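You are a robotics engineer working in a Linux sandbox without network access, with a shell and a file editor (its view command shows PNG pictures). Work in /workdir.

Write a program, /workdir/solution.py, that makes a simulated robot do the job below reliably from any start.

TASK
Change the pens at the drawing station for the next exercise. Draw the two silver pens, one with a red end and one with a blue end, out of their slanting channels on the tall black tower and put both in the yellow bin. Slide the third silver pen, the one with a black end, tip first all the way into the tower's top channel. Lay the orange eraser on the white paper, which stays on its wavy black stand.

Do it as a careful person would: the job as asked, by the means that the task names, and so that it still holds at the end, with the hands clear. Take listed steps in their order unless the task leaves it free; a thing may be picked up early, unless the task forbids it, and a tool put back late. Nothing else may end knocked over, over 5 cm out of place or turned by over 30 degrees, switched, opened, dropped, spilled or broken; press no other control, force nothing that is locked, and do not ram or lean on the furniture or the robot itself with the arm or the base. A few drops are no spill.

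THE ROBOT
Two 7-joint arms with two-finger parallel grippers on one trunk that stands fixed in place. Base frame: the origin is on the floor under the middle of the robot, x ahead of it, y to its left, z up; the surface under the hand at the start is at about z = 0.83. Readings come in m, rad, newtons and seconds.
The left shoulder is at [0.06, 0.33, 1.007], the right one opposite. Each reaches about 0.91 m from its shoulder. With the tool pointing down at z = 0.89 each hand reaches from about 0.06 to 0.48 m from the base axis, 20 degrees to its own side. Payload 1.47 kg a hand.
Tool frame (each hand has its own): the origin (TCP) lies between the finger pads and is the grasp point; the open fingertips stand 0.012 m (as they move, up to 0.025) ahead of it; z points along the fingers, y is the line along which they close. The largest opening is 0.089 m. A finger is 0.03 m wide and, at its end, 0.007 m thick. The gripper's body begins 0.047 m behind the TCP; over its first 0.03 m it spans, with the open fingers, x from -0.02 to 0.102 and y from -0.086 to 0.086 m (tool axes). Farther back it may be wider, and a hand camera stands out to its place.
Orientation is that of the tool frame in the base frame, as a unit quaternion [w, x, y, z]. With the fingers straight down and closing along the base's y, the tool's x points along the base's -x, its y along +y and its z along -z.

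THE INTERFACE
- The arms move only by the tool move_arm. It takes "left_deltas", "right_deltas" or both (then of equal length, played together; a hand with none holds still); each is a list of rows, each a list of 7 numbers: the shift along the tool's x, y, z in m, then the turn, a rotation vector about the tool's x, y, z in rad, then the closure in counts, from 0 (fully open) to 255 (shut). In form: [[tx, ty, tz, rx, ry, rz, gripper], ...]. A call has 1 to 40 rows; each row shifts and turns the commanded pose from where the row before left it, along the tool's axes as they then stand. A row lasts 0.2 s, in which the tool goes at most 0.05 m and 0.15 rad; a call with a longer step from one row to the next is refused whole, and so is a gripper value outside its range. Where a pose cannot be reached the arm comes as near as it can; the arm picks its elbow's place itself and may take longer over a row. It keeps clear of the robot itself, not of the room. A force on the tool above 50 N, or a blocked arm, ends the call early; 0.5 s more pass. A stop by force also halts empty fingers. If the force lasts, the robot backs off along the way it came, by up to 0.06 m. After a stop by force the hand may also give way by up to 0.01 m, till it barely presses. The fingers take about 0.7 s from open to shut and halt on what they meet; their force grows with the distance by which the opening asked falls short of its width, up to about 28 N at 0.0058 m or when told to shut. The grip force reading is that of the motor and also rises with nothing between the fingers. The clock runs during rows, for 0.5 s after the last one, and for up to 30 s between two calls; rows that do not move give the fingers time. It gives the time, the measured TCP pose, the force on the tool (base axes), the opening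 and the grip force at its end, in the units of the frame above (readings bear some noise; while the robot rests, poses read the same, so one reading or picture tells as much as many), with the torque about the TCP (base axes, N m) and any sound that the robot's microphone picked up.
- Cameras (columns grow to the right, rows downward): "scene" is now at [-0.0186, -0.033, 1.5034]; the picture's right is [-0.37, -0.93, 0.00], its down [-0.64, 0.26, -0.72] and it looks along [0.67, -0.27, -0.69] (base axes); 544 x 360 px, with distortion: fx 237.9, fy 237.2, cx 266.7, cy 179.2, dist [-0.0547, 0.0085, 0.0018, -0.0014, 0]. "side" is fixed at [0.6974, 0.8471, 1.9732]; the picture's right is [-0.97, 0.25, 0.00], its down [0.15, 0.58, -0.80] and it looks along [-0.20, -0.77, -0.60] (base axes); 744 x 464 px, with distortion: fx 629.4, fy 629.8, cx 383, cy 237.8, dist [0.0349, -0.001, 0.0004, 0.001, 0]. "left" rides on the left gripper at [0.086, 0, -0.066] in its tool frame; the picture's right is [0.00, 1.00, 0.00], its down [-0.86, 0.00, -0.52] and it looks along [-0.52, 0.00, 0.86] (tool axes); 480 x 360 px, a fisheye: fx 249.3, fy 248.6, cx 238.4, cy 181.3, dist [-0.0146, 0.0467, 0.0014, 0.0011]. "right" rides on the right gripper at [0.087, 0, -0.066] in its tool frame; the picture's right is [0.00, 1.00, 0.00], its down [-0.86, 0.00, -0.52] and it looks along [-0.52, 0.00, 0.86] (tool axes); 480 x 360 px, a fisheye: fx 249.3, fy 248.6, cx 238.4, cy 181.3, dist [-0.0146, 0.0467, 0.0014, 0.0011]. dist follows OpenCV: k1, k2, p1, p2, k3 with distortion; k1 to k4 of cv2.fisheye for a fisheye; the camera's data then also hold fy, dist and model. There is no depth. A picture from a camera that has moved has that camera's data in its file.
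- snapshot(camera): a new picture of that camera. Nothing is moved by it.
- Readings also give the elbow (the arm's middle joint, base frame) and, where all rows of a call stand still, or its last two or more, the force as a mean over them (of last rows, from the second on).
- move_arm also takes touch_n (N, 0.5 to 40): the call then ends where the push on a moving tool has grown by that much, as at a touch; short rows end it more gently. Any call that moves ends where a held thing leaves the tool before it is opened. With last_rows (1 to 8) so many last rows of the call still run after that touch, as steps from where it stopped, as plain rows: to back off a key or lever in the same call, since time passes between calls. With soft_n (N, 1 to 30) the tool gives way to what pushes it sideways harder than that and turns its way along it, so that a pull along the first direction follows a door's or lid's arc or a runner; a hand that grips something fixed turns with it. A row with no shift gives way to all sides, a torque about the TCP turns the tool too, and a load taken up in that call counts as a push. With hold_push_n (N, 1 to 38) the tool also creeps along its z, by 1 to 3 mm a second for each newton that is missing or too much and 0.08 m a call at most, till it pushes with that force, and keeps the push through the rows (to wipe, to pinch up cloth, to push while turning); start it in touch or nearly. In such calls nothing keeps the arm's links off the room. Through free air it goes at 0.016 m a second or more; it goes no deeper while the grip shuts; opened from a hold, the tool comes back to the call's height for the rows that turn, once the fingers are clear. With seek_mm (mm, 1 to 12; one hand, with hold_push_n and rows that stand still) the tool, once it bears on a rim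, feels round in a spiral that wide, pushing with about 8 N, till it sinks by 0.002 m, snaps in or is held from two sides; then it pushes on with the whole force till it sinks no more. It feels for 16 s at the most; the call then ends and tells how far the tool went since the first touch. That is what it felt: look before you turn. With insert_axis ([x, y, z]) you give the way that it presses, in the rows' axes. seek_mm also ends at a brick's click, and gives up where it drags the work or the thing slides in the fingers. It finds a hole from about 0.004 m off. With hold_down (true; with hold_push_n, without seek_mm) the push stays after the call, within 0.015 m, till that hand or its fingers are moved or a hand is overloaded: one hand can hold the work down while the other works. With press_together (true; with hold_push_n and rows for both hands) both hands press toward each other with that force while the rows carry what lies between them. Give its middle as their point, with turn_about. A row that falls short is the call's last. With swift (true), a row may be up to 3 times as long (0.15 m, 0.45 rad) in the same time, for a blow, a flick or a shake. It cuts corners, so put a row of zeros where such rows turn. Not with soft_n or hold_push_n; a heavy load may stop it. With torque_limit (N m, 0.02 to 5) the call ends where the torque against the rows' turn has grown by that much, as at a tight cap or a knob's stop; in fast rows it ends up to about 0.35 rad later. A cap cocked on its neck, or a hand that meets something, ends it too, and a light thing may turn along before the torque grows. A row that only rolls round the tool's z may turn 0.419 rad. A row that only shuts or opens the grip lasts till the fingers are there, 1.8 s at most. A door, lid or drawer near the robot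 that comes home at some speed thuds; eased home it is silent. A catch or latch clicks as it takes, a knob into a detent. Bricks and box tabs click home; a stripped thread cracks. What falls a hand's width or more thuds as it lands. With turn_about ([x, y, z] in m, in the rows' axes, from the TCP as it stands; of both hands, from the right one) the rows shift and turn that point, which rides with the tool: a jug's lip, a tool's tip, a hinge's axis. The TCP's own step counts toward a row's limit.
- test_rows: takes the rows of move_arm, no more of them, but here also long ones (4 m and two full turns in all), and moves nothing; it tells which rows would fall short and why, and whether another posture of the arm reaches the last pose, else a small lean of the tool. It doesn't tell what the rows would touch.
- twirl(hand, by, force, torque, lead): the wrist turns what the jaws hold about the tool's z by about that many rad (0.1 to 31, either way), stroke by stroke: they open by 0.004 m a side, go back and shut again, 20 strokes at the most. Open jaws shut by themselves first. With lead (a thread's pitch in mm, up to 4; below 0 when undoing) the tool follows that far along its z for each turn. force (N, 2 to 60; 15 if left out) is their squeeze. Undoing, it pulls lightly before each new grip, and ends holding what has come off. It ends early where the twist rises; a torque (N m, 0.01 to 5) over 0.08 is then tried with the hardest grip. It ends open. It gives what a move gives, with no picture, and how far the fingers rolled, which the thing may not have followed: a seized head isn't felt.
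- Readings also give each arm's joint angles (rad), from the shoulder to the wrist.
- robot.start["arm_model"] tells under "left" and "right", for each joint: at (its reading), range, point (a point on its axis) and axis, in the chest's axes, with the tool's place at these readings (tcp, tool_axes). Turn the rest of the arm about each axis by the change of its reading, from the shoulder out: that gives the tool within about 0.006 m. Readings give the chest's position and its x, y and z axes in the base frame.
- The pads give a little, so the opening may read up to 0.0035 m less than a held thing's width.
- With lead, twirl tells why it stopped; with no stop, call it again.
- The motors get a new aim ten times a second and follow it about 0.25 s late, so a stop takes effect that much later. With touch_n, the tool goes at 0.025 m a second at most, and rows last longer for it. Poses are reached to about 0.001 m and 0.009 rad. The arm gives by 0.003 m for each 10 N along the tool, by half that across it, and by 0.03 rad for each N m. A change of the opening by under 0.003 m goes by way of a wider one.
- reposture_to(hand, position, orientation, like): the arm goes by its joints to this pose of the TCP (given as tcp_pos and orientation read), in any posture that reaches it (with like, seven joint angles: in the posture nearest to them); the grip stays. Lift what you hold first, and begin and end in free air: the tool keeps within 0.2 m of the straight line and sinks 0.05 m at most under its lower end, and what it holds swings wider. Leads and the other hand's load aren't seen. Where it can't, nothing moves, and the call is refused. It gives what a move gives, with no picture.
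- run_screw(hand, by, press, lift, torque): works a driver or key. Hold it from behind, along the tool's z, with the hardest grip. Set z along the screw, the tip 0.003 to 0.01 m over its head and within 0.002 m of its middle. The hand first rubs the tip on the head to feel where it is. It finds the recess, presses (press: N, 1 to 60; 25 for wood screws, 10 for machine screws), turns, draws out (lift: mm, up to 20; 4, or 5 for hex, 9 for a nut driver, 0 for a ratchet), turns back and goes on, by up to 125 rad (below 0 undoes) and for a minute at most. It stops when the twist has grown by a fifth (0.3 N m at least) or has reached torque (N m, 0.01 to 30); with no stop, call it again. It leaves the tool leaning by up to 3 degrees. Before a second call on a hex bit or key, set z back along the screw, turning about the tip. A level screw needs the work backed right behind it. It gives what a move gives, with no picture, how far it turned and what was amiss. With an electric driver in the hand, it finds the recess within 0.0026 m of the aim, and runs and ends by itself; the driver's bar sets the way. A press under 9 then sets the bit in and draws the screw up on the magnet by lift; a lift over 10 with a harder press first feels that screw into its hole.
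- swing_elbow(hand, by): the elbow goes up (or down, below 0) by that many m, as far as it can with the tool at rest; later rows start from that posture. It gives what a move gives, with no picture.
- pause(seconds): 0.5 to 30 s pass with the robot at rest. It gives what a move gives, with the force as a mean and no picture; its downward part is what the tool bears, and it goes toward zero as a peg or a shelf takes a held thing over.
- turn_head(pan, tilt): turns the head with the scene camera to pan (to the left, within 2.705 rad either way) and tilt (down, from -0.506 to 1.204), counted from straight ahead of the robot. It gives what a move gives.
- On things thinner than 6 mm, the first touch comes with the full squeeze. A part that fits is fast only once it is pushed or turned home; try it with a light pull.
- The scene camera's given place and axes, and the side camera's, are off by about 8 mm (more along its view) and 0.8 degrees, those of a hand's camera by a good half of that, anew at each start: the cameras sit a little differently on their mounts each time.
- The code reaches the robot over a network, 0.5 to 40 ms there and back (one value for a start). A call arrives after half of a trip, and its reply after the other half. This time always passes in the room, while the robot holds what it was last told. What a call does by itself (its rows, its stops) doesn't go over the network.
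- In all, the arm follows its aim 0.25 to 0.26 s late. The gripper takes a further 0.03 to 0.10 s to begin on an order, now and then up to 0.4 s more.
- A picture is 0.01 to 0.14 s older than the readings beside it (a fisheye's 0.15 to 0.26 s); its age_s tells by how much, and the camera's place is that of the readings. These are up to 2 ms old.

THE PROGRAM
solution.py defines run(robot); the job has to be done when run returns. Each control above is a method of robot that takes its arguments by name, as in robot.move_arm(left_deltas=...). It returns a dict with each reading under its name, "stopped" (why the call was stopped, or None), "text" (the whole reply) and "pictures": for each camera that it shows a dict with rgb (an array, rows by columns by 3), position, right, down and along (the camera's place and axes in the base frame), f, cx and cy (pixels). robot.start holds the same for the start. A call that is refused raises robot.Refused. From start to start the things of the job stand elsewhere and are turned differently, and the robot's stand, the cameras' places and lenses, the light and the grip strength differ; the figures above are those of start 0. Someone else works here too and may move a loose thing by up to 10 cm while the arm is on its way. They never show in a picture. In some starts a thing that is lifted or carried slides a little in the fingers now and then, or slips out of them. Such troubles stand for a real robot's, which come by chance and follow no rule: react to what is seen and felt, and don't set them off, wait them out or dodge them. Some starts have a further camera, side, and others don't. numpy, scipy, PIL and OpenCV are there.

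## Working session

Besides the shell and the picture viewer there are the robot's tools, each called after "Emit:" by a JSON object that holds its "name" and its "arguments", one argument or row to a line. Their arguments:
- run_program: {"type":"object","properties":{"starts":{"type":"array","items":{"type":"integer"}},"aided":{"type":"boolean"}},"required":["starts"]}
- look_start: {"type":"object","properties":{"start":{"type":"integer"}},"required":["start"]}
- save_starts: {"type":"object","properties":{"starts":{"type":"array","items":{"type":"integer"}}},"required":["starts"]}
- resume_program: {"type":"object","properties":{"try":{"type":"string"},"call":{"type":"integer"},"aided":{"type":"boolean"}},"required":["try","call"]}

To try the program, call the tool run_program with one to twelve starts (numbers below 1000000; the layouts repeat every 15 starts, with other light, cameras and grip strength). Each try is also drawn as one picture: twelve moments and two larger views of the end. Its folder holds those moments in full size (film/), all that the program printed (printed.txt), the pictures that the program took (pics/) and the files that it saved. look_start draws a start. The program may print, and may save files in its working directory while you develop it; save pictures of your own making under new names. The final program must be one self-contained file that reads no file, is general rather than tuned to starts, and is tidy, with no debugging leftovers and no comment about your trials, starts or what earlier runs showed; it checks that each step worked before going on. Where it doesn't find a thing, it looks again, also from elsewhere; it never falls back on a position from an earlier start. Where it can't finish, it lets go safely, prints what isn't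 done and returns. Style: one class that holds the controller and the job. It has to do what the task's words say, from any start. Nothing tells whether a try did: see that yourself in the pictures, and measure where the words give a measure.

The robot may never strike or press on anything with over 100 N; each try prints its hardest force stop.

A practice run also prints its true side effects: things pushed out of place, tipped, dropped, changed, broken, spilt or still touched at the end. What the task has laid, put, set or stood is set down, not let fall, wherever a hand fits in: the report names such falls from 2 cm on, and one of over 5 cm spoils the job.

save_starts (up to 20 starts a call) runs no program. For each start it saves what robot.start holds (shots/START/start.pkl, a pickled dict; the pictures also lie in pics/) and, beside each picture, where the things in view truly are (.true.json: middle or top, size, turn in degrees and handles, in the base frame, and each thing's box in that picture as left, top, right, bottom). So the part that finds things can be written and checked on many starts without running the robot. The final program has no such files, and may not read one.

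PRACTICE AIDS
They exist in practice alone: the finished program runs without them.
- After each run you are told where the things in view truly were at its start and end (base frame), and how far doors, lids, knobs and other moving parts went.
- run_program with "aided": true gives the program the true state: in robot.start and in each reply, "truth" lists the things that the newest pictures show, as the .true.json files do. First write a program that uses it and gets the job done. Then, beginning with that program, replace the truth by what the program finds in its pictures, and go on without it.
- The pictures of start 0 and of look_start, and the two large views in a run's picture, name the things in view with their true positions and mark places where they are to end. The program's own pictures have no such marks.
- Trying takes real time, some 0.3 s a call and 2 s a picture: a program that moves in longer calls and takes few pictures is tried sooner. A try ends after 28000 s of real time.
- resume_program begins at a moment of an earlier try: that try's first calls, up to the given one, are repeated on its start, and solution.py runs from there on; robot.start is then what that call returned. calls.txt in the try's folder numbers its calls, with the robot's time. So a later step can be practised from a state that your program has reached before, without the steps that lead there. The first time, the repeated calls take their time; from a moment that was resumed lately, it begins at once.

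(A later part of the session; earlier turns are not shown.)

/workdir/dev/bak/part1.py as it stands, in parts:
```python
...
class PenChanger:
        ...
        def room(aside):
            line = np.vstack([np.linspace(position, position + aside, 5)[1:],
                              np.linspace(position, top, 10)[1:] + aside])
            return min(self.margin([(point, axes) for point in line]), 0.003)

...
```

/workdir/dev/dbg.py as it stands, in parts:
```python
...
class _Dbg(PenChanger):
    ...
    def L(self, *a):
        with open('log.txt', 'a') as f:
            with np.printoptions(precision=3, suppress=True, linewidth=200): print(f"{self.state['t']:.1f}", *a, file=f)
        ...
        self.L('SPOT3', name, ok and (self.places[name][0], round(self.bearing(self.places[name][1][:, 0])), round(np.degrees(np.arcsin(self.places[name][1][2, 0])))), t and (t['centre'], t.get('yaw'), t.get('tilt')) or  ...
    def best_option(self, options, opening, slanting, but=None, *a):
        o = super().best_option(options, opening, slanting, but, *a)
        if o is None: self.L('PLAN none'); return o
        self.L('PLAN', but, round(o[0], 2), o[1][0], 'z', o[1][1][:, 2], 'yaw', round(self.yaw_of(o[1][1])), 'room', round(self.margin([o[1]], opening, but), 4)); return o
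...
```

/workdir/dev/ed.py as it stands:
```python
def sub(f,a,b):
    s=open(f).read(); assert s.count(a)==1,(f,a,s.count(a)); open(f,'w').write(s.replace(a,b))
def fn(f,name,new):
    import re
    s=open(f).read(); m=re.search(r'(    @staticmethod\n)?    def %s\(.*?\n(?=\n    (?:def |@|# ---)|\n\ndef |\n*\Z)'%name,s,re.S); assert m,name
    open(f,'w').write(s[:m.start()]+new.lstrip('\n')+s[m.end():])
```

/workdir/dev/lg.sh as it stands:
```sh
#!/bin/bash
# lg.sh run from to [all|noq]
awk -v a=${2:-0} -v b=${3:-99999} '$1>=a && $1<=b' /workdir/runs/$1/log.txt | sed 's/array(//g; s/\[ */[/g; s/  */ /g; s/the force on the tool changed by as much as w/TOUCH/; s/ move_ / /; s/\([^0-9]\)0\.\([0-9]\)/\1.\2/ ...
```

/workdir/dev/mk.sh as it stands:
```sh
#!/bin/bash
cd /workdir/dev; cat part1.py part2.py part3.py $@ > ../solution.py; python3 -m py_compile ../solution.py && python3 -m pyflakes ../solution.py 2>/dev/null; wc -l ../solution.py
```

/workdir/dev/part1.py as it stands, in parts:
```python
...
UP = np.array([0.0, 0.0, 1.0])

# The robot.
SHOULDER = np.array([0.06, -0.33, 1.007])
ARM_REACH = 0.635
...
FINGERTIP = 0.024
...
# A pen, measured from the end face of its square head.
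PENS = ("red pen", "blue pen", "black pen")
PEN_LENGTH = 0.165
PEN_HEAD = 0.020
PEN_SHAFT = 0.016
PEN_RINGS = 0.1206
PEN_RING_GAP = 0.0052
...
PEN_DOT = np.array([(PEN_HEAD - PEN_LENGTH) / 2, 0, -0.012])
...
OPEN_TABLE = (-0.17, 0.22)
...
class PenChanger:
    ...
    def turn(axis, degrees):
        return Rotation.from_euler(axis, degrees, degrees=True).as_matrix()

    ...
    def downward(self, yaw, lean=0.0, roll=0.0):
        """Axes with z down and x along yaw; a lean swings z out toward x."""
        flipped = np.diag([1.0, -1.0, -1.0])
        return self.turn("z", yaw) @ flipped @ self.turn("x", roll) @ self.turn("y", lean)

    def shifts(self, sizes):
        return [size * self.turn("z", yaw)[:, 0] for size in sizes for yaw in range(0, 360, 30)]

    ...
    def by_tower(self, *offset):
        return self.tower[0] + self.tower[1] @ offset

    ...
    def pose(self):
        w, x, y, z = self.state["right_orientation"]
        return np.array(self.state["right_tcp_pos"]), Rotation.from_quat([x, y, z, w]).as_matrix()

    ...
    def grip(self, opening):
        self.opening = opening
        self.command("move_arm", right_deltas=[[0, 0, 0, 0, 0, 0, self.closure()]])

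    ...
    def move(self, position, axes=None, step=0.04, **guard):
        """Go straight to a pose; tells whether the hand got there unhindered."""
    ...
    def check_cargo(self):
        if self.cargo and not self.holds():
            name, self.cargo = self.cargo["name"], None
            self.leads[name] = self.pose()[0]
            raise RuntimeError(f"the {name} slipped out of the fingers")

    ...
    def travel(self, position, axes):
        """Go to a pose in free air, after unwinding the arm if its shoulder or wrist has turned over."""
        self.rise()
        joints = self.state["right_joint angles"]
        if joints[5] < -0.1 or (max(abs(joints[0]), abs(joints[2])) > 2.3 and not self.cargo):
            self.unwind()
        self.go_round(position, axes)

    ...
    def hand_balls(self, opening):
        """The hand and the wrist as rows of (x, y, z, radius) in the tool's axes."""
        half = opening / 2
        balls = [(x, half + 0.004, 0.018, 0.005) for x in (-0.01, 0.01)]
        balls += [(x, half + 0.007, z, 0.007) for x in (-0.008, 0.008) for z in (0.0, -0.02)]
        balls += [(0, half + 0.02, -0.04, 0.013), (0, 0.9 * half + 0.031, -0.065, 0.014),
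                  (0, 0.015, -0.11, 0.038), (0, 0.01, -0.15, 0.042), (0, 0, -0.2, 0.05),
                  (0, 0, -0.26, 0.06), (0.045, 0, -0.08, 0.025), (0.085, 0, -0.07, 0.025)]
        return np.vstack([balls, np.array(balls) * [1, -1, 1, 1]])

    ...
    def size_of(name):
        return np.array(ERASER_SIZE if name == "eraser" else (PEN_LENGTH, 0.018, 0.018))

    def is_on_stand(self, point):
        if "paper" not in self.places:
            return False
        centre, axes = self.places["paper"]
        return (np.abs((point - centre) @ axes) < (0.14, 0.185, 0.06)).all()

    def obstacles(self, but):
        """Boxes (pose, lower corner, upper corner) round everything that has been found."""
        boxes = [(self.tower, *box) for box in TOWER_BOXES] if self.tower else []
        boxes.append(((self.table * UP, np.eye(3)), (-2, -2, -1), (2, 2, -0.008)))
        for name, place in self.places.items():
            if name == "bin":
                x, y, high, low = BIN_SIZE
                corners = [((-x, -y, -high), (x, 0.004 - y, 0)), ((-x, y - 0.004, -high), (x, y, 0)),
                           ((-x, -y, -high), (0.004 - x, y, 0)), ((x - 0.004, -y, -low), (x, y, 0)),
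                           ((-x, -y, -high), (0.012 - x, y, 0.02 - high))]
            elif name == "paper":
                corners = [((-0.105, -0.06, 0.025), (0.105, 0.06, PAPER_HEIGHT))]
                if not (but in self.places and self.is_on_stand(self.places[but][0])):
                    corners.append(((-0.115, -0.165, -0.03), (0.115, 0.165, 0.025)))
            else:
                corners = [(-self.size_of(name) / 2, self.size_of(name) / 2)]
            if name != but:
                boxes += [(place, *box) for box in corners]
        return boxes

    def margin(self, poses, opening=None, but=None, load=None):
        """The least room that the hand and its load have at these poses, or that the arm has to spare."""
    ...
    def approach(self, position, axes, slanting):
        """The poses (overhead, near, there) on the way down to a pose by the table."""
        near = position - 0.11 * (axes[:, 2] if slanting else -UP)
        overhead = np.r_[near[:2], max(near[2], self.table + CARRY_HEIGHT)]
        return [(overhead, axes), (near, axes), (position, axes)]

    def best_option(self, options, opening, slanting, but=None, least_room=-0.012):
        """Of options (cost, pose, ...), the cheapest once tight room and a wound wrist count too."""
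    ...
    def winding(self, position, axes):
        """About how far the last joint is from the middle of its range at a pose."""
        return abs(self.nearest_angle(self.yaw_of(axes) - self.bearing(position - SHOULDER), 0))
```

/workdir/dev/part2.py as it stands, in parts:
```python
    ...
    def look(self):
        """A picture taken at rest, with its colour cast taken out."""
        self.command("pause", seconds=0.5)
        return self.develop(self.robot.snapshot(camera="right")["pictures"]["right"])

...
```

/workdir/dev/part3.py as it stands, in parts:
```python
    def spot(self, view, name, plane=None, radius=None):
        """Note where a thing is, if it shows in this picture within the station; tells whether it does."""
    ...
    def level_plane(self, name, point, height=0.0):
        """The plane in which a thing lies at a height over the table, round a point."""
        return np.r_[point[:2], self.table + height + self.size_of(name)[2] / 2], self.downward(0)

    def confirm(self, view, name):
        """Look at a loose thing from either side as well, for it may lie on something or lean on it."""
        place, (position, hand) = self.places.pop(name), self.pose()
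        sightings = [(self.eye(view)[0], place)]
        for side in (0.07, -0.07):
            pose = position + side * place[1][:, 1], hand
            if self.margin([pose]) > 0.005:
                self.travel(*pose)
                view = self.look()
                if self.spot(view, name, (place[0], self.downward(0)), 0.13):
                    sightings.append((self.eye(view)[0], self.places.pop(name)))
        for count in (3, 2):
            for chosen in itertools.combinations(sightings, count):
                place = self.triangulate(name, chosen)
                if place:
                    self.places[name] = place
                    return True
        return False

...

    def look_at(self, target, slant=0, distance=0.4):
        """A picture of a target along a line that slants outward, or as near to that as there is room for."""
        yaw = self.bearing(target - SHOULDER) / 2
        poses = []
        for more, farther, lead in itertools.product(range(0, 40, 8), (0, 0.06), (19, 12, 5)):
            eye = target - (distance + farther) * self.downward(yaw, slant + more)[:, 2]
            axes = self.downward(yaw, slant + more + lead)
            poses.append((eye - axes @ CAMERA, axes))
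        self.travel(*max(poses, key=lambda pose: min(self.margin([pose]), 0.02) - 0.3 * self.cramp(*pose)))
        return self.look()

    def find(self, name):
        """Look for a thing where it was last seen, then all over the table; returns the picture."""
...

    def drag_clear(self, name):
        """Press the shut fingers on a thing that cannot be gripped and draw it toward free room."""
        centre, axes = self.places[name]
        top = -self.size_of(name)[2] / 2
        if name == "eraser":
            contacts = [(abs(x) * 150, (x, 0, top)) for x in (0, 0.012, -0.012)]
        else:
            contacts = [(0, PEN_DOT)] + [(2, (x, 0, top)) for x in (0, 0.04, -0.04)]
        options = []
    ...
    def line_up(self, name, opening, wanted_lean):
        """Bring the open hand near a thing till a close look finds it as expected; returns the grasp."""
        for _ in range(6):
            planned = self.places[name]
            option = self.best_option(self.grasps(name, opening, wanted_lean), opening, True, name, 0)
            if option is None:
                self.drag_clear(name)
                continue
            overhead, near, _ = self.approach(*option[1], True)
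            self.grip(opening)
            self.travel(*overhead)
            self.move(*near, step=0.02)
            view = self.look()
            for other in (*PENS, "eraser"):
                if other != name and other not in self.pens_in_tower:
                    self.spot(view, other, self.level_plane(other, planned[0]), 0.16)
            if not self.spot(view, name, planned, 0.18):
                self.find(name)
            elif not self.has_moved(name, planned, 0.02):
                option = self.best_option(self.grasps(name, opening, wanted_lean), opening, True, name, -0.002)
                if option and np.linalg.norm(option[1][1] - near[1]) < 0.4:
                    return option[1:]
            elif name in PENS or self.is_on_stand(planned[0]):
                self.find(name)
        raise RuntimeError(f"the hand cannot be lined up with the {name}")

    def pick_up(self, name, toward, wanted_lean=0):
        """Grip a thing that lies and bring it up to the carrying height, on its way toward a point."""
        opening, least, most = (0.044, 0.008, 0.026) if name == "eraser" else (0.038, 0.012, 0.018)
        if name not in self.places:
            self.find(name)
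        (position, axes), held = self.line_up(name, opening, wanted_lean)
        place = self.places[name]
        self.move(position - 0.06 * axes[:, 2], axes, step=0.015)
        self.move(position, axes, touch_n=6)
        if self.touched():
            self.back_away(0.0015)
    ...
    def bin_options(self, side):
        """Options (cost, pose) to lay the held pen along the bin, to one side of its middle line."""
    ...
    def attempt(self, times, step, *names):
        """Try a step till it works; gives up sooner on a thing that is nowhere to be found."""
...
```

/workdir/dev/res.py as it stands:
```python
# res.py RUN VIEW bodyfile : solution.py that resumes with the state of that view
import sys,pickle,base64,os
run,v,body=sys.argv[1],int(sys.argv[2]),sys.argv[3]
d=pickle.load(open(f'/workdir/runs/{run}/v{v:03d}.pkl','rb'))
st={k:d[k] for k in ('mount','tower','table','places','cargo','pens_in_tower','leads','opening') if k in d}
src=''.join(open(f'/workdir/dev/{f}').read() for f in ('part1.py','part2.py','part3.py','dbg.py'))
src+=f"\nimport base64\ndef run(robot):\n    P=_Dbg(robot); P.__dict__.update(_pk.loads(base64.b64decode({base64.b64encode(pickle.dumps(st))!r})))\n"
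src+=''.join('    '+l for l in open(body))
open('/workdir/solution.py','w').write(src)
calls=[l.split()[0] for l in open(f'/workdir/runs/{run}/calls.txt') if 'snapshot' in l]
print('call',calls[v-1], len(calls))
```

```bash
cd /workdir; ls runs/019_start27/film; dev/lg.sh 019_start27 180 336 | grep -E "LOOK|SPOT|FAIL" | cut -c1-150 | head -70
```

```text
00_0s.png
01_39s.png
02_75s.png
03_120s.png
04_171s.png
05_241s.png
06_301s.png
07_420s.png
08_579s.png
09_716s.png
10_839s.png
11_946s.png
182.7 LOOK v021 confirm 
182.7 SPOT black pen False ([.695, -.206, .839], 1.0, 89)
187.2 LOOK v022 confirm 
187.2 SPOT black pen False ([.695, -.206, .839], 1.0, 89)
187.2 SPOT3 black pen False ([.695, -.206, .839], 1.0, 89)
190.1 LOOK v023 find 
190.1 SPOT black pen False ([.695, -.206, .839], 1.0, 89)
190.1 SPOT black pen False ([.695, -.206, .839], 1.0, 89)
195.6 LOOK v024 find 
195.6 SPOT black pen False ([.695, -.206, .839], 1.0, 89)
195.6 SPOT black pen False ([.695, -.206, .839], 1.0, 89)
203.9 LOOK v025 find 
203.9 SPOT black pen False ([.695, -.206, .839], 1.0, 89)
203.9 SPOT black pen False ([.695, -.206, .839], 1.0, 89)
208.2 LOOK v026 find 
208.2 SPOT black pen False ([.695, -.206, .839], 1.0, 89)
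208.2 SPOT black pen False ([.695, -.206, .839], 1.0, 89)
208.2 FAIL load_pen the black pen was not found
214.3 LOOK v027 find 
214.3 SPOT black pen ([.477, -.515, .839]), 76) ([.695, -.206, .839], 1.0, 89)
219.2 LOOK v028 confirm 
219.2 SPOT black pen ([.479, -.515, .839]), 76) ([.695, -.206, .839], 1.0, 89)
224.5 LOOK v029 confirm 
224.5 SPOT black pen False ([.695, -.206, .839], 1.0, 89)
224.5 SPOT3 black pen False ([.695, -.206, .839], 1.0, 89)
228.3 LOOK v030 find 
228.3 SPOT black pen False ([.695, -.206, .839], 1.0, 89)
228.3 SPOT black pen False ([.695, -.206, .839], 1.0, 89)
233.7 LOOK v031 find 
233.7 SPOT black pen False ([.695, -.206, .839], 1.0, 89)
233.7 SPOT black pen False ([.695, -.206, .839], 1.0, 89)
238.9 LOOK v032 find 
238.9 SPOT black pen ([.48 , -.515, .839]), 76) ([.695, -.206, .839], 1.0, 89)
243.6 LOOK v033 confirm 
243.6 SPOT black pen False ([.695, -.206, .839], 1.0, 89)
248.2 LOOK v034 confirm 
248.2 SPOT black pen False ([.695, -.206, .839], 1.0, 89)
248.2 SPOT3 black pen False ([.695, -.206, .839], 1.0, 89)
252.9 LOOK v035 find 
252.9 SPOT black pen ([.275, -.713, .839]), -178) ([.695, -.206, .839], 1.0, 89)
258.1 LOOK v036 confirm 
258.1 SPOT black pen False ([.695, -.206, .839], 1.0, 89)
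263.1 LOOK v037 confirm 
263.1 SPOT black pen False ([.695, -.206, .839], 1.0, 89)
263.1 SPOT3 black pen False ([.695, -.206, .839], 1.0, 89)
268.5 LOOK v038 find 
268.5 SPOT black pen ([.494, -.446, .839]), -91) ([.695, -.206, .839], 1.0, 89)
272.6 LOOK v039 confirm 
272.6 SPOT black pen False ([.695, -.206, .839], 1.0, 89)
276.0 LOOK v040 confirm 
276.0 SPOT black pen False ([.695, -.206, .839], 1.0, 89)
276.0 SPOT3 black pen False ([.695, -.206, .839], 1.0, 89)
280.7 LOOK v041 find 
280.7 SPOT black pen ([.57 , -.433, .839]), 0) ([.695, -.206, .839], 1.0, 89)
286.2 LOOK v042 confirm 
286.2 SPOT black pen False ([.695, -.206, .839], 1.0, 89)
291.2 LOOK v043 confirm 
291.2 SPOT black pen False ([.695, -.206, .839], 1.0, 89)
291.2 SPOT3 black pen False ([.695, -.206, .839], 1.0, 89)
296.1 LOOK v044 find 
296.1 SPOT black pen False ([.695, -.206, .839], 1.0, 89)
296.1 SPOT black pen False ([.695, -.206, .839], 1.0, 89)
302.5 LOOK v045 find 
302.5 SPOT black pen False ([.695, -.206, .839], 1.0, 89)
302.5 SPOT black pen False ([.695, -.206, .839], 1.0, 89)
312.4 LOOK v046 find 
312.4 SPOT black pen ([.535, -.611, .839]), -1) ([.695, -.206, .839], 1.0, 89)
318.3 LOOK v047 confirm 
318.3 SPOT black pen ([.514, -.494, .839]), 60) ([.695, -.206, .839], 1.0, 89)
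322.6 LOOK v048 confirm 
```

View /workdir/runs/019_start27/film.png

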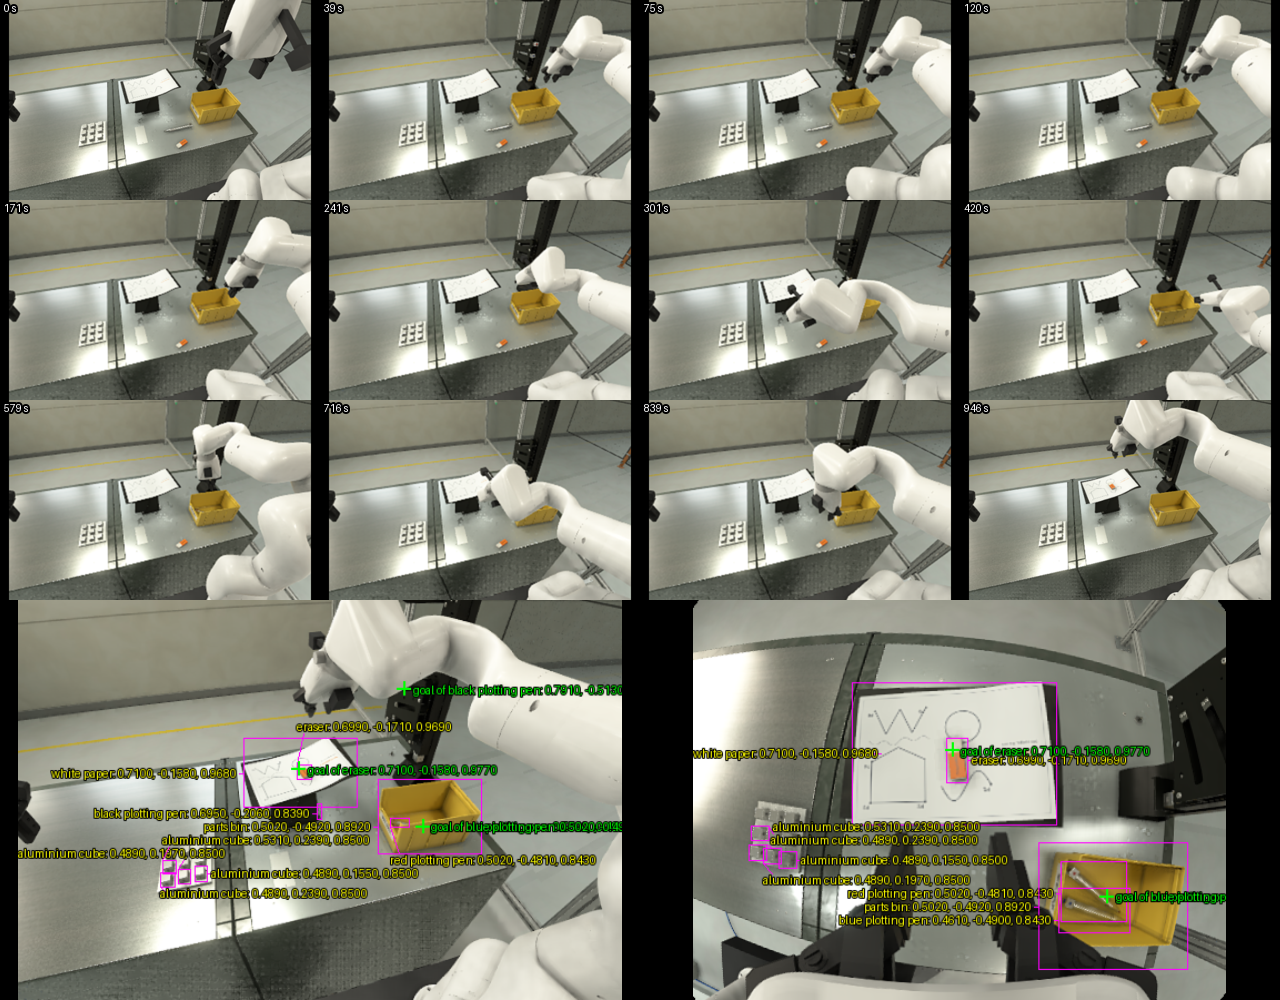

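```bash
cd /workdir/dev; cp part1.py part2.py part3.py bak/ ; cat ed.py; grep -n "best_option\|margin(\|obstacles(" part*.py | cut -c1-190
```

```text
def sub(f,a,b):
    s=open(f).read(); assert s.count(a)==1,(f,a,s.count(a)); open(f,'w').write(s.replace(a,b))
def fn(f,name,new):
    import re
    s=open(f).read(); m=re.search(r'(    @staticmethod\n)?    def %s\(.*?\n(?=\n    (?:def |@|# ---)|\n\ndef |\n*\Z)'%name,s,re.S); assert m,name
    open(f,'w').write(s[:m.start()]+new.lstrip('\n')+s[m.end():])
part1.py:226:            room = self.margin([(point, axes) for point in line])
part1.py:293:        ends = min(0.03, self.margin([here, goal]))
part1.py:299:            margins.append(min(self.margin(poses) - ends, -0.005))
part1.py:327:    def obstacles(self, but):
part1.py:347:    def margin(self, poses, opening=None, but=None, load=None):
part1.py:357:        for (origin, axes), lower, upper in self.obstacles(but):
part1.py:383:    def best_option(self, options, opening, slanting, but=None, least_room=-0.012):
part1.py:392:            room = self.margin([(point, axes) for point in line], opening, but)
part3.py:31:            if self.margin([pose]) > 0.005:
part3.py:63:        self.travel(*max(poses, key=lambda pose: min(self.margin([pose]), 0.02) - 0.3 * self.cramp(*pose)))
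part3.py:133:        position, hand = self.best_option(options, 0.001, True, name)[1]
part3.py:138:            swept = self.margin([(position + share * shift, hand) for share in (0.3, 0.6, 1)], 0.001, name, load)
part3.py:139:            room = max(self.margin([(centre + shift + 0.04 * UP, hand)], 0.04, name) for hand in upright)
part3.py:160:            option = self.best_option(self.grasps(name, opening, wanted_lean), opening, True, name, 0)
part3.py:175:                option = self.best_option(self.grasps(name, opening, wanted_lean), opening, True, name, -0.002)
part3.py:249:        pose = self.best_option(options, 0.07, False)[1]
part3.py:378:            pose = self.best_option(self.bin_options(side), 0.03, False)[1]
part3.py:470:        lean = self.best_option(self.paper_options((0, 10, 20)), 0.03, False, "paper")[2]
part3.py:474:        pose = self.best_option(options, 0.03, False, "paper")[1]
```

```bash
cd /workdir/dev; python3 - <<'E'
from ed import *
sub('part1.py','(0.045, 0, -0.08, 0.025), (0.085, 0, -0.07, 0.025)]','(0.045, 0, -0.08, 0.025), (0.088, 0.003, -0.073, 0.03)]')
sub('part1.py','PENS = ("red pen", "blue pen", "black pen")\n','')
sub('part1.py','# The robot.\n','PENS = ("red pen", "blue pen", "black pen")\nLOOSE = (*PENS, "eraser")\n\n# The robot.\n')
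sub('part1.py','''        """Boxes (pose, lower corner, upper corner) round everything that has been found."""''','''        """Boxes (pose, lower corner, upper corner) round all that has been found, but some things."""''')
sub('part1.py','if not (but in self.places and self.is_on_stand(self.places[but][0])):','if not any(self.is_on_stand(self.places[thing][0]) for thing in but if thing in self.places):')
sub('part1.py','            if name != but:','            if name not in but:')
sub('part1.py','def margin(self, poses, opening=None, but=None, load=None):','def margin(self, poses, opening=None, but=(), load=None):')
sub('part1.py','def best_option(self, options, opening, slanting, but=None, least_room=-0.012):','def best_option(self, options, opening, slanting, but=(), least_room=-0.012):')
sub('dbg.py','def best_option(self, options, opening, slanting, but=None, *a):','def best_option(self, options, opening, slanting, but=(), *a):')
s=open('part3.py').read()
s=s.replace('opening, True, name, 0)','opening, True, [name], 0)').replace('opening, True, name, -0.002)','opening, True, [name], -0.002)').replace('0.03, False, "paper")','0.03, False, ["paper"])').replace('for other in (*PENS, "eraser"):','for other in LOOSE:').replace('self.drag_clear(name)','self.drag_clear(name, opening)')
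open('part3.py','w').write(s)
fn('part3.py','drag_clear','''
    def drag_clear(self, name, opening):
        """Press the shut fingers on a thing that cannot be gripped and draw it toward free room."""
        centre, axes = self.places[name]
        top = -self.size_of(name)[2] / 2
        if name == "eraser":
            contacts = [(abs(x) * 150, (x, 0, top)) for x in (0, 0.012, -0.012)]
        else:
            contacts = [(0, PEN_DOT)] + [(2, (x, 0, top)) for x in (0, 0.04, -0.04)]
        options = []
        for (cost, contact), yaw, roll in itertools.product(contacts, range(0, 360, 30),
                                                            (0, 20, -20, 35, -35, 48, -48, 60, -60)):
            hand, point = self.downward(yaw, 0, roll), centre + axes @ contact
            position = point - hand @ (0, -0.007 * np.sign(hand[2, 1].round(3)), FINGERTIP)
            cost += abs(roll) / 15 + 40 * point[2] + self.winding(position, hand) / 180
            options.append((cost, (position, hand)))
        position, hand = self.best_option(options, 0.001, True, [name])[1]
        load = {"name": name, "pose": ((centre - position) @ hand, hand.T @ axes)}
        grasps = [option[1] for option in sorted(self.grasps(name, opening, 0), key=lambda option: option[0])[:36]]

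        def merit(shift):
            """Other loose things may be pushed along, so they count for less than what is fixed."""
            swept = self.margin([(position + share * shift, hand) for share in (0.3, 0.6, 1)], 0.001, LOOSE, load)
            fixed, every = (max(self.margin([(point + shift, turn)], opening, but) for point, turn in grasps)
                            for but in (LOOSE, [name]))
            astray = np.linalg.norm((centre + shift - self.by_tower(*OPEN_TABLE, 0))[:2])
            return 5 * min(swept, 0) + 2 * min(fixed, 0.004) + min(every, 0.008) - 0.1 * astray

        shift = max(self.shifts((0.015, 0.035, 0.07)), key=merit)
        position = position - 0.003 * shift / np.linalg.norm(shift)
        overhead, near, _ = self.approach(position + 0.008 * UP, hand, True)
        self.grip(0)
        self.travel(*overhead)
        self.move(*near, step=0.02)
        if self.move(position + 0.008 * UP, hand, touch_n=5):
            self.move(position - 0.012 * UP, hand, touch_n=3)
            self.move(self.pose()[0] + shift, step=0.006, hold_push_n=4, insert_axis=(-hand[2]).tolist())
        self.places[name] = centre + shift, axes
        self.move(self.pose()[0] + 0.015 * UP - 0.015 * hand[:, 2], step=0.01)
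        self.find(name)
''')
E
./lg.sh 019_start23 150 380 | grep -E "LOOK|SPOT3|FAIL|PLAN|RET" | cut -c1-140 | head -70
```

```text
150.3 LOOK v017 find 
153.3 LOOK v018 confirm 
156.0 LOOK v019 confirm 
156.0 SPOT3 black pen ([.417, -.177, .839]), 33, 0) ([.417, -.181, .839], -58.0, 89)
156.0 PLAN black pen .06 [.382 -.2 .856] z [0. 0. -1.] yaw 33 room .0105
162.3 LOOK v020 line_up 
162.3 PLAN black pen .06 [.383 -.201 .856] z [0. 0. -1.] yaw 33 room .0105
170.1 LOOK v021 spot_pen_in_hand IN [40.3 .4 16.3] tilt 89
170.1 RET spot_pen_in_hand black pen [.04 0. .016]
177.0 FAIL forced drop black pen
178.1 FAIL load_pen the black pen slipped out of the fingers
183.1 LOOK v022 find 
187.7 LOOK v023 find 
192.5 LOOK v024 find 
197.5 LOOK v025 find 
202.1 LOOK v026 find 
207.1 LOOK v027 find 
214.1 LOOK v028 find 
218.8 LOOK v029 find 
225.4 LOOK v030 find 
231.8 LOOK v031 find 
236.1 LOOK v032 find 
236.1 FAIL load_pen the black pen was not found
242.6 LOOK v033 find 
247.7 LOOK v034 confirm 
252.3 LOOK v035 confirm 
252.3 SPOT3 black pen ([.412, -.454, .839]), 175, 0) ([.41, -.455, .843], -96.0, 89)
252.3 PLAN none
252.3 PLAN black pen 35.47 [.484 -.459 .876] z [0. -.342 -.94 ] yaw 0 room .016
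274.2 LOOK v036 find 
279.4 LOOK v037 confirm 
284.5 LOOK v038 confirm 
284.5 SPOT3 black pen ([.396, -.425, .839]), 175, 0) ([.394, -.427, .843], -95.0, 89)
284.5 RET drag_clear None 
284.5 PLAN none
284.5 PLAN black pen 34.12 [.468 -.431 .875] z [0. 0. -1.] yaw 0 room .004
307.2 LOOK v039 find 
312.0 LOOK v040 confirm 
316.7 LOOK v041 confirm 
316.7 SPOT3 black pen ([.426, -.441, .839]), 175, 0) ([.424, -.443, .843], -96.0, 89)
316.7 RET drag_clear None 
316.7 PLAN none
316.7 PLAN black pen 34.13 [.498 -.448 .875] z [0. 0. -1.] yaw -30 room .0054
339.1 LOOK v042 find 
344.4 LOOK v043 confirm 
349.2 LOOK v044 confirm 
349.2 SPOT3 black pen ([.391, -.441, .839]), 174, 0) ([.39, -.443, .843], -96.0, 89)
349.2 RET drag_clear None 
349.2 PLAN none
349.2 PLAN black pen 35.47 [.464 -.447 .876] z [0. -.342 -.94 ] yaw 0 room .0116
373.6 LOOK v045 find 
379.0 LOOK v046 confirm 
```

```bash
cd /workdir/dev; python3 - <<'E'
from ed import *
sub('part3.py','''        self.move(self.pose()[0] + 0.015 * UP - 0.015 * hand[:, 2], step=0.01)
        self.find(name)
''','''        self.move(self.pose()[0] + 0.015 * UP - 0.015 * hand[:, 2], step=0.01)
        self.spot_neighbours(self.find(name), name)
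''')
sub('part3.py','''            view = self.look()
            for other in LOOSE:
                if other != name and other not in self.pens_in_tower:
                    self.spot(view, other, self.level_plane(other, planned[0]), 0.16)
''','''            view = self.look()
            self.spot_neighbours(view, name)
''')
sub('part3.py','''    def look_at(self, target''','''    def spot_neighbours(self, view, name):
        for other in LOOSE:
            if other != name and other not in self.pens_in_tower:
                self.spot(view, other, self.level_plane(other, self.places[name][0]), 0.16)

    def look_at(self, target''')
sub('part3.py','(0.038, 0.012, 0.018)','(0.031, 0.012, 0.018)')
E
cat > /tmp/body.py <<'E'
P.attempt(4, P.load_pen, "black pen")
print(P.pens_in_tower)
E
python3 res.py 019_start23 32 /tmp/body.py
```

```text
call 163 124
```

Emit:
{"name": "resume_program", "arguments": {
  "try": "019_start23",
  "call": 163,
  "aided": true
}}

```text
start 23: the program ran to its end; ended at 299 s after 41 calls; force stops 0; side effects: pen was dropped, not set down; pen was dropped, not set down; picture: runs/020_start23/film.png
truly, at the start (base frame, m): red plotting pen middle [0.675, -0.415, 1.187], turned -29.0 degrees; parts bin middle [0.432, -0.412, 0.892], turned 72.0 degrees; blue plotting pen middle [0.677, -0.412, 1.129], turned 35.0 degrees; black plotting pen middle [0.4, -0.162, 0.839], turned 90.0 degrees; top pen channel top [0.741, -0.413, 1.162], turned 0.0 degrees; eraser middle [0.482, -0.009, 0.836], turned -54.0 degrees; white paper middle [0.663, -0.06, 0.969]; aluminium cube middle [0.439, 0.339, 0.85], turned 89.0 degrees; aluminium cube middle [0.439, 0.297, 0.85], turned 91.0 degrees; aluminium cube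 middle [0.439, 0.255, 0.85], turned 90.0 degrees; aluminium cube middle [0.481, 0.339, 0.85], turned 89.0 degrees; aluminium cube middle [0.481, 0.297, 0.85], turned 91.0 degrees; aluminium cube middle [0.481, 0.255, 0.85], turned 89.0 degrees; silver cube tray middle [0.481, 0.297, 0.835], turned 90.0 degrees; aluminium cube middle [0.523, 0.339, 0.85], turned 91.0 degrees; aluminium cube middle [0.523, 0.297, 0.85], turned 90.0 degrees
truly, at the end (base frame, m): red plotting pen middle [0.409, -0.38, 0.843], turned 5.0 degrees; parts bin middle [0.436, -0.411, 0.892], turned 72.0 degrees; blue plotting pen middle [0.45, -0.415, 0.843], turned -88.0 degrees; black plotting pen middle [0.678, -0.414, 1.186], turned -87.0 degrees; top pen channel top [0.741, -0.413, 1.162], turned 0.0 degrees; eraser middle [0.482, -0.009, 0.836], turned -54.0 degrees; white paper middle [0.663, -0.06, 0.969]; aluminium cube middle [0.636, -0.452, 0.971], turned 90.0 degrees; reference pin middle [0.714, -0.215, 1.459], slid to 0.0 (shut 0.0, open 0.035); aluminium cube middle [0.439, 0.339, 0.85], turned 89.0 degrees; aluminium cube middle [0.439, 0.297, 0.85], turned 91.0 degrees; aluminium cube middle [0.439, 0.255, 0.85], turned 90.0 degrees; aluminium cube middle [0.481, 0.339, 0.85], turned 89.0 degrees; aluminium cube middle [0.481, 0.297, 0.85], turned 91.0 degrees; aluminium cube middle [0.481, 0.255, 0.85], turned 89.0 degrees; silver cube tray middle [0.481, 0.297, 0.835], turned 90.0 degrees
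truly, parts that move: reference pin slides from 0 (shut) to 35 (open) mm: 0 at the start, 0 to 0 on the way, 0 at the end
{'black pen': 'top'}
```

```bash
cd /workdir/dev; ./lg.sh 020_start23 0 380 | cut -c1-160 | head -50
```

```text
242.2 LOOK v001 find 
242.2 SPOT black pen ([.427, -.193, .839]), 51) ([.427, -.195, .839], -129.0, 89)
245.8 LOOK v002 confirm 
245.8 SPOT black pen ([.428, -.193, .839]), 50) ([.427, -.195, .839], -129.0, 89)
249.6 LOOK v003 confirm 
249.6 SPOT black pen ([.427, -.193, .839]), 51) ([.427, -.195, .839], -129.0, 89)
249.6 SPOT3 black pen ([.427, -.193, .839]), 51, 0) ([.427, -.195, .839], -129.0, 89)
249.6 PLAN ['black pen'] .19 [.4 -.225 .856] z [0. 0. -1.] yaw 51 room .0105
256.3 LOOK v004 line_up 
256.3 SPOT red pen False ([.409, -.38, .843], 5.0, 89)
256.3 SPOT blue pen False ([.45, -.415, .843], -88.0, 89)
256.3 SPOT eraser False ([.482, -.009, .836], -54.0, 0)
256.3 SPOT black pen ([.426, -.192, .839]), 51) ([.427, -.195, .839], -129.0, 89)
256.3 PLAN ['black pen'] .19 [.4 -.225 .856] z [0. 0. -1.] yaw 51 room .0105
264.1 LOOK v005 spot_pen_in_hand IN [41.8 .4 17. ] tilt 89
264.1 RET spot_pen_in_hand black pen [.041 0. .016]
273.9 LOOK v006 spot_pen_in_hand IN [41.2 -.6 17.2] tilt 69
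273.9 RET spot_pen_in_hand black pen [.041 0. .015]
294.5 load_pen>push_home [.587 -.406 1.221] F [-1.9, -.5, .9] w .0076 stopped in row 3 (right hand): the force on t 
297.6 RET push_home True 
299.4 LOOK v007 is_seen_home 
299.4 RET is_seen_home True 
299.4 RET load_pen None 
```

```bash
cd /workdir/dev; cat > drop2.py <<'E'
# ---- forced drops into the bin, practice only
class _Drop2(_Dbg):
    left = 2
    def slide_in(self, name):
        if self.left:
            self.left -= 1
            rng = np.random.default_rng(int(abs(self.robot.start['pictures']['right']['rgb'].astype(int).sum())) + self.left)
            pose = self.best_option(self.bin_options(0), 0.03, False)[1]
            p, a = self.approach(*pose, False)[0]
            self.travel(p + self.places['bin'][1][:, 1] * rng.uniform(-0.04, 0.04), self.turn('z', rng.uniform(-20, 20)) @ a)
            self.grip(0.04); self.L('FAIL forced drop', name); self.grip(0); self.check_cargo()
        super().slide_in(name)
def run(robot):
    _Drop2(robot).run()
E
./mk.sh dbg.py drop2.py
```

```text
1361 ../solution.py
```

Emit:
{"name": "run_program", "arguments": {
  "starts": [23,24,25,27],
  "aided": true
}}

```text
start 23: the program ran to its end; ended at 286 s after 179 calls; force stops 0; side effects: none; picture: runs/021_start23/film.png
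truly, at the start (base frame, m): red plotting pen middle [0.675, -0.415, 1.187], turned -29.0 degrees; parts bin middle [0.432, -0.412, 0.892], turned 72.0 degrees; blue plotting pen middle [0.677, -0.412, 1.129], turned 35.0 degrees; black plotting pen middle [0.4, -0.162, 0.839], turned 90.0 degrees; top pen channel top [0.741, -0.413, 1.162], turned 0.0 degrees; eraser middle [0.482, -0.009, 0.836], turned -54.0 degrees; white paper middle [0.663, -0.06, 0.969]; aluminium cube middle [0.439, 0.339, 0.85], turned 89.0 degrees; aluminium cube middle [0.439, 0.297, 0.85], turned 91.0 degrees; aluminium cube middle [0.439, 0.255, 0.85], turned 90.0 degrees; aluminium cube middle [0.481, 0.339, 0.85], turned 89.0 degrees; aluminium cube middle [0.481, 0.297, 0.85], turned 91.0 degrees; aluminium cube middle [0.481, 0.255, 0.85], turned 89.0 degrees; silver cube tray middle [0.481, 0.297, 0.835], turned 90.0 degrees; aluminium cube middle [0.523, 0.339, 0.85], turned 91.0 degrees; aluminium cube middle [0.523, 0.297, 0.85], turned 90.0 degrees
truly, at the end (base frame, m): red plotting pen middle [0.437, -0.438, 0.843], turned -107.0 degrees; parts bin middle [0.432, -0.412, 0.892], turned 72.0 degrees; blue plotting pen middle [0.448, -0.396, 0.843], turned -107.0 degrees; black plotting pen middle [0.678, -0.412, 1.186], turned 98.0 degrees; top pen channel top [0.741, -0.413, 1.162], turned 0.0 degrees; eraser middle [0.628, -0.081, 0.971], turned -159.0 degrees; white paper middle [0.663, -0.06, 0.969]; reference pin middle [0.714, -0.215, 1.459], slid to 0.0 (shut 0.0, open 0.035); aluminium cube middle [0.439, 0.339, 0.85], turned 89.0 degrees; aluminium cube middle [0.439, 0.297, 0.85], turned 91.0 degrees; aluminium cube middle [0.439, 0.255, 0.85], turned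 90.0 degrees; aluminium cube middle [0.481, 0.339, 0.85], turned 89.0 degrees; aluminium cube middle [0.481, 0.297, 0.85], turned 91.0 degrees; aluminium cube middle [0.481, 0.255, 0.85], turned 89.0 degrees; silver cube tray middle [0.481, 0.297, 0.835], turned 90.0 degrees; aluminium cube middle [0.523, 0.339, 0.85], turned 91.0 degrees
truly, parts that move: reference pin slides from 0 (shut) to 35 (open) mm: 0 at the start, 0 to 0 on the way, 0 at the end
Setback: there is no room for the hand
Setback: there is no room for the hand
The job is done.

start 24: the program ran to its end; ended at 343 s after 218 calls; force stops 0; side effects: none; picture: runs/021_start24/film.png
truly, at the start (base frame, m): red plotting pen middle [0.725, -0.365, 1.187], turned -29.0 degrees; parts bin middle [0.502, -0.361, 0.892], turned -161.0 degrees; blue plotting pen middle [0.727, -0.362, 1.129], turned 35.0 degrees; black plotting pen middle [0.45, -0.112, 0.839], turned 90.0 degrees; top pen channel top [0.791, -0.363, 1.162], turned 0.0 degrees; eraser middle [0.374, -0.001, 0.836], turned -50.0 degrees; white paper middle [0.713, -0.01, 0.969]; aluminium cube middle [0.489, 0.347, 0.85], turned 91.0 degrees; aluminium cube middle [0.489, 0.305, 0.85], turned 90.0 degrees; aluminium cube middle [0.489, 0.389, 0.85], turned 89.0 degrees; aluminium cube middle [0.531, 0.347, 0.85], turned 91.0 degrees; aluminium cube middle [0.531, 0.305, 0.85], turned 89.0 degrees; aluminium cube middle [0.531, 0.389, 0.85], turned 89.0 degrees; silver cube tray middle [0.531, 0.347, 0.835], turned 90.0 degrees
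truly, at the end (base frame, m): red plotting pen middle [0.526, -0.365, 0.843], turned -162.0 degrees; parts bin middle [0.502, -0.361, 0.892], turned -161.0 degrees; blue plotting pen middle [0.486, -0.38, 0.843], turned -161.0 degrees; black plotting pen middle [0.728, -0.361, 1.186], turned 86.0 degrees; top pen channel top [0.791, -0.363, 1.162], turned 0.0 degrees; eraser middle [0.677, -0.032, 0.971], turned -157.0 degrees; white paper middle [0.713, -0.009, 0.969]; reference pin middle [0.764, -0.165, 1.459], slid to 0.0 (shut 0.0, open 0.035); aluminium cube middle [0.489, 0.347, 0.85], turned 91.0 degrees; aluminium cube middle [0.489, 0.305, 0.85], turned 90.0 degrees; aluminium cube middle [0.489, 0.389, 0.85], turned 89.0 degrees; aluminium cube middle [0.531, 0.347, 0.85], turned 91.0 degrees; aluminium cube middle [0.531, 0.305, 0.85], turned 89.0 degrees; aluminium cube middle [0.531, 0.389, 0.85], turned 89.0 degrees; silver cube tray middle [0.531, 0.347, 0.835], turned 90.0 degrees
truly, parts that move: reference pin slides from 0 (shut) to 35 (open) mm: 0 at the start, 0 to 0 on the way, 0 at the end
Setback: there is no room for the hand
Setback: there is no room for the hand
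Setback: the fingers did not get the black pen as planned
Setback: the black pen slipped out of the fingers
The job is done.

start 25: the program ran to its end; ended at 347 s after 230 calls; force stops 0; side effects: none; picture: runs/021_start25/film.png
truly, at the start (base frame, m): red plotting pen middle [0.675, -0.415, 1.187], turned -29.0 degrees; parts bin middle [0.48, -0.477, 0.892], turned -1.0 degrees; blue plotting pen middle [0.677, -0.412, 1.129], turned 35.0 degrees; black plotting pen middle [0.4, -0.162, 0.839], turned 90.0 degrees; top pen channel top [0.741, -0.413, 1.162], turned 0.0 degrees; eraser middle [0.354, -0.301, 0.836], turned -159.0 degrees; white paper middle [0.663, -0.06, 0.969]; aluminium cube middle [0.439, 0.339, 0.85], turned 89.0 degrees; aluminium cube middle [0.439, 0.297, 0.85], turned 91.0 degrees; aluminium cube middle [0.481, 0.339, 0.85], turned 89.0 degrees; aluminium cube middle [0.481, 0.297, 0.85], turned 91.0 degrees; aluminium cube middle [0.439, 0.255, 0.85], turned 90.0 degrees; aluminium cube middle [0.481, 0.255, 0.85], turned 89.0 degrees; aluminium cube middle [0.523, 0.339, 0.85], turned 91.0 degrees; aluminium cube middle [0.523, 0.297, 0.85], turned 90.0 degrees; aluminium cube middle [0.523, 0.255, 0.85], turned 89.0 degrees
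truly, at the end (base frame, m): red plotting pen middle [0.458, -0.463, 0.843], turned 2.0 degrees; parts bin middle [0.48, -0.478, 0.892], turned -1.0 degrees; blue plotting pen middle [0.498, -0.492, 0.843], turned -179.0 degrees; black plotting pen middle [0.677, -0.412, 1.187], turned 97.0 degrees; top pen channel top [0.741, -0.413, 1.162], turned 0.0 degrees; eraser middle [0.636, -0.08, 0.971], turned -158.0 degrees; white paper middle [0.663, -0.059, 0.969]; reference pin middle [0.714, -0.215, 1.459], slid to 0.0 (shut 0.0, open 0.035); aluminium cube middle [0.439, 0.339, 0.85], turned 89.0 degrees; aluminium cube middle [0.439, 0.297, 0.85], turned 91.0 degrees; aluminium cube middle [0.481, 0.339, 0.85], turned 89.0 degrees; aluminium cube middle [0.481, 0.297, 0.85], turned 91.0 degrees; aluminium cube middle [0.439, 0.255, 0.85], turned 90.0 degrees; aluminium cube middle [0.481, 0.255, 0.85], turned 89.0 degrees; aluminium cube middle [0.523, 0.339, 0.85], turned 91.0 degrees; aluminium cube middle [0.523, 0.297, 0.85], turned 90.0 degrees
truly, parts that move: reference pin slides from 0 (shut) to 35 (open) mm: 0 at the start, 0 to 0 on the way, 0 at the end
Setback: there is no room for the hand
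Setback: there is no room for the hand
Setback: the fingers did not get the eraser as planned
The job is done.

start 27: the program ran to its end; ended at 283 s after 171 calls; force stops 0; side effects: none; picture: runs/021_start27/film.png
truly, at the start (base frame, m): red plotting pen middle [0.725, -0.515, 1.187], turned -29.0 degrees; parts bin middle [0.516, -0.507, 0.892], turned 179.0 degrees; blue plotting pen middle [0.727, -0.512, 1.129], turned 35.0 degrees; black plotting pen middle [0.45, -0.262, 0.839], turned 90.0 degrees; top pen channel top [0.791, -0.513, 1.162], turned 0.0 degrees; eraser middle [0.354, -0.25, 0.836], turned 111.0 degrees; white paper middle [0.713, -0.16, 0.969]; aluminium cube middle [0.489, 0.239, 0.85], turned 89.0 degrees; aluminium cube middle [0.489, 0.197, 0.85], turned 91.0 degrees; aluminium cube middle [0.531, 0.239, 0.85], turned 89.0 degrees; aluminium cube middle [0.489, 0.155, 0.85], turned 90.0 degrees
truly, at the end (base frame, m): red plotting pen middle [0.539, -0.521, 0.843], turned 178.0 degrees; parts bin middle [0.517, -0.507, 0.892], turned 179.0 degrees; blue plotting pen middle [0.497, -0.52, 0.843], turned 179.0 degrees; black plotting pen middle [0.728, -0.513, 1.186], turned 102.0 degrees; top pen channel top [0.791, -0.513, 1.162], turned 0.0 degrees; eraser middle [0.676, -0.181, 0.971], turned -137.0 degrees; white paper middle [0.713, -0.16, 0.969]; reference pin middle [0.764, -0.315, 1.459], slid to 0.0 (shut 0.0, open 0.035); aluminium cube middle [0.489, 0.239, 0.85], turned 89.0 degrees; aluminium cube middle [0.489, 0.197, 0.85], turned 91.0 degrees; aluminium cube middle [0.531, 0.239, 0.85], turned 89.0 degrees; aluminium cube middle [0.489, 0.155, 0.85], turned 90.0 degrees
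truly, parts that move: reference pin slides from 0 (shut) to 35 (open) mm: 0 at the start, 0 to 0 on the way, 0 at the end
Setback: there is no room for the hand
Setback: there is no room for the hand
The job is done.
```

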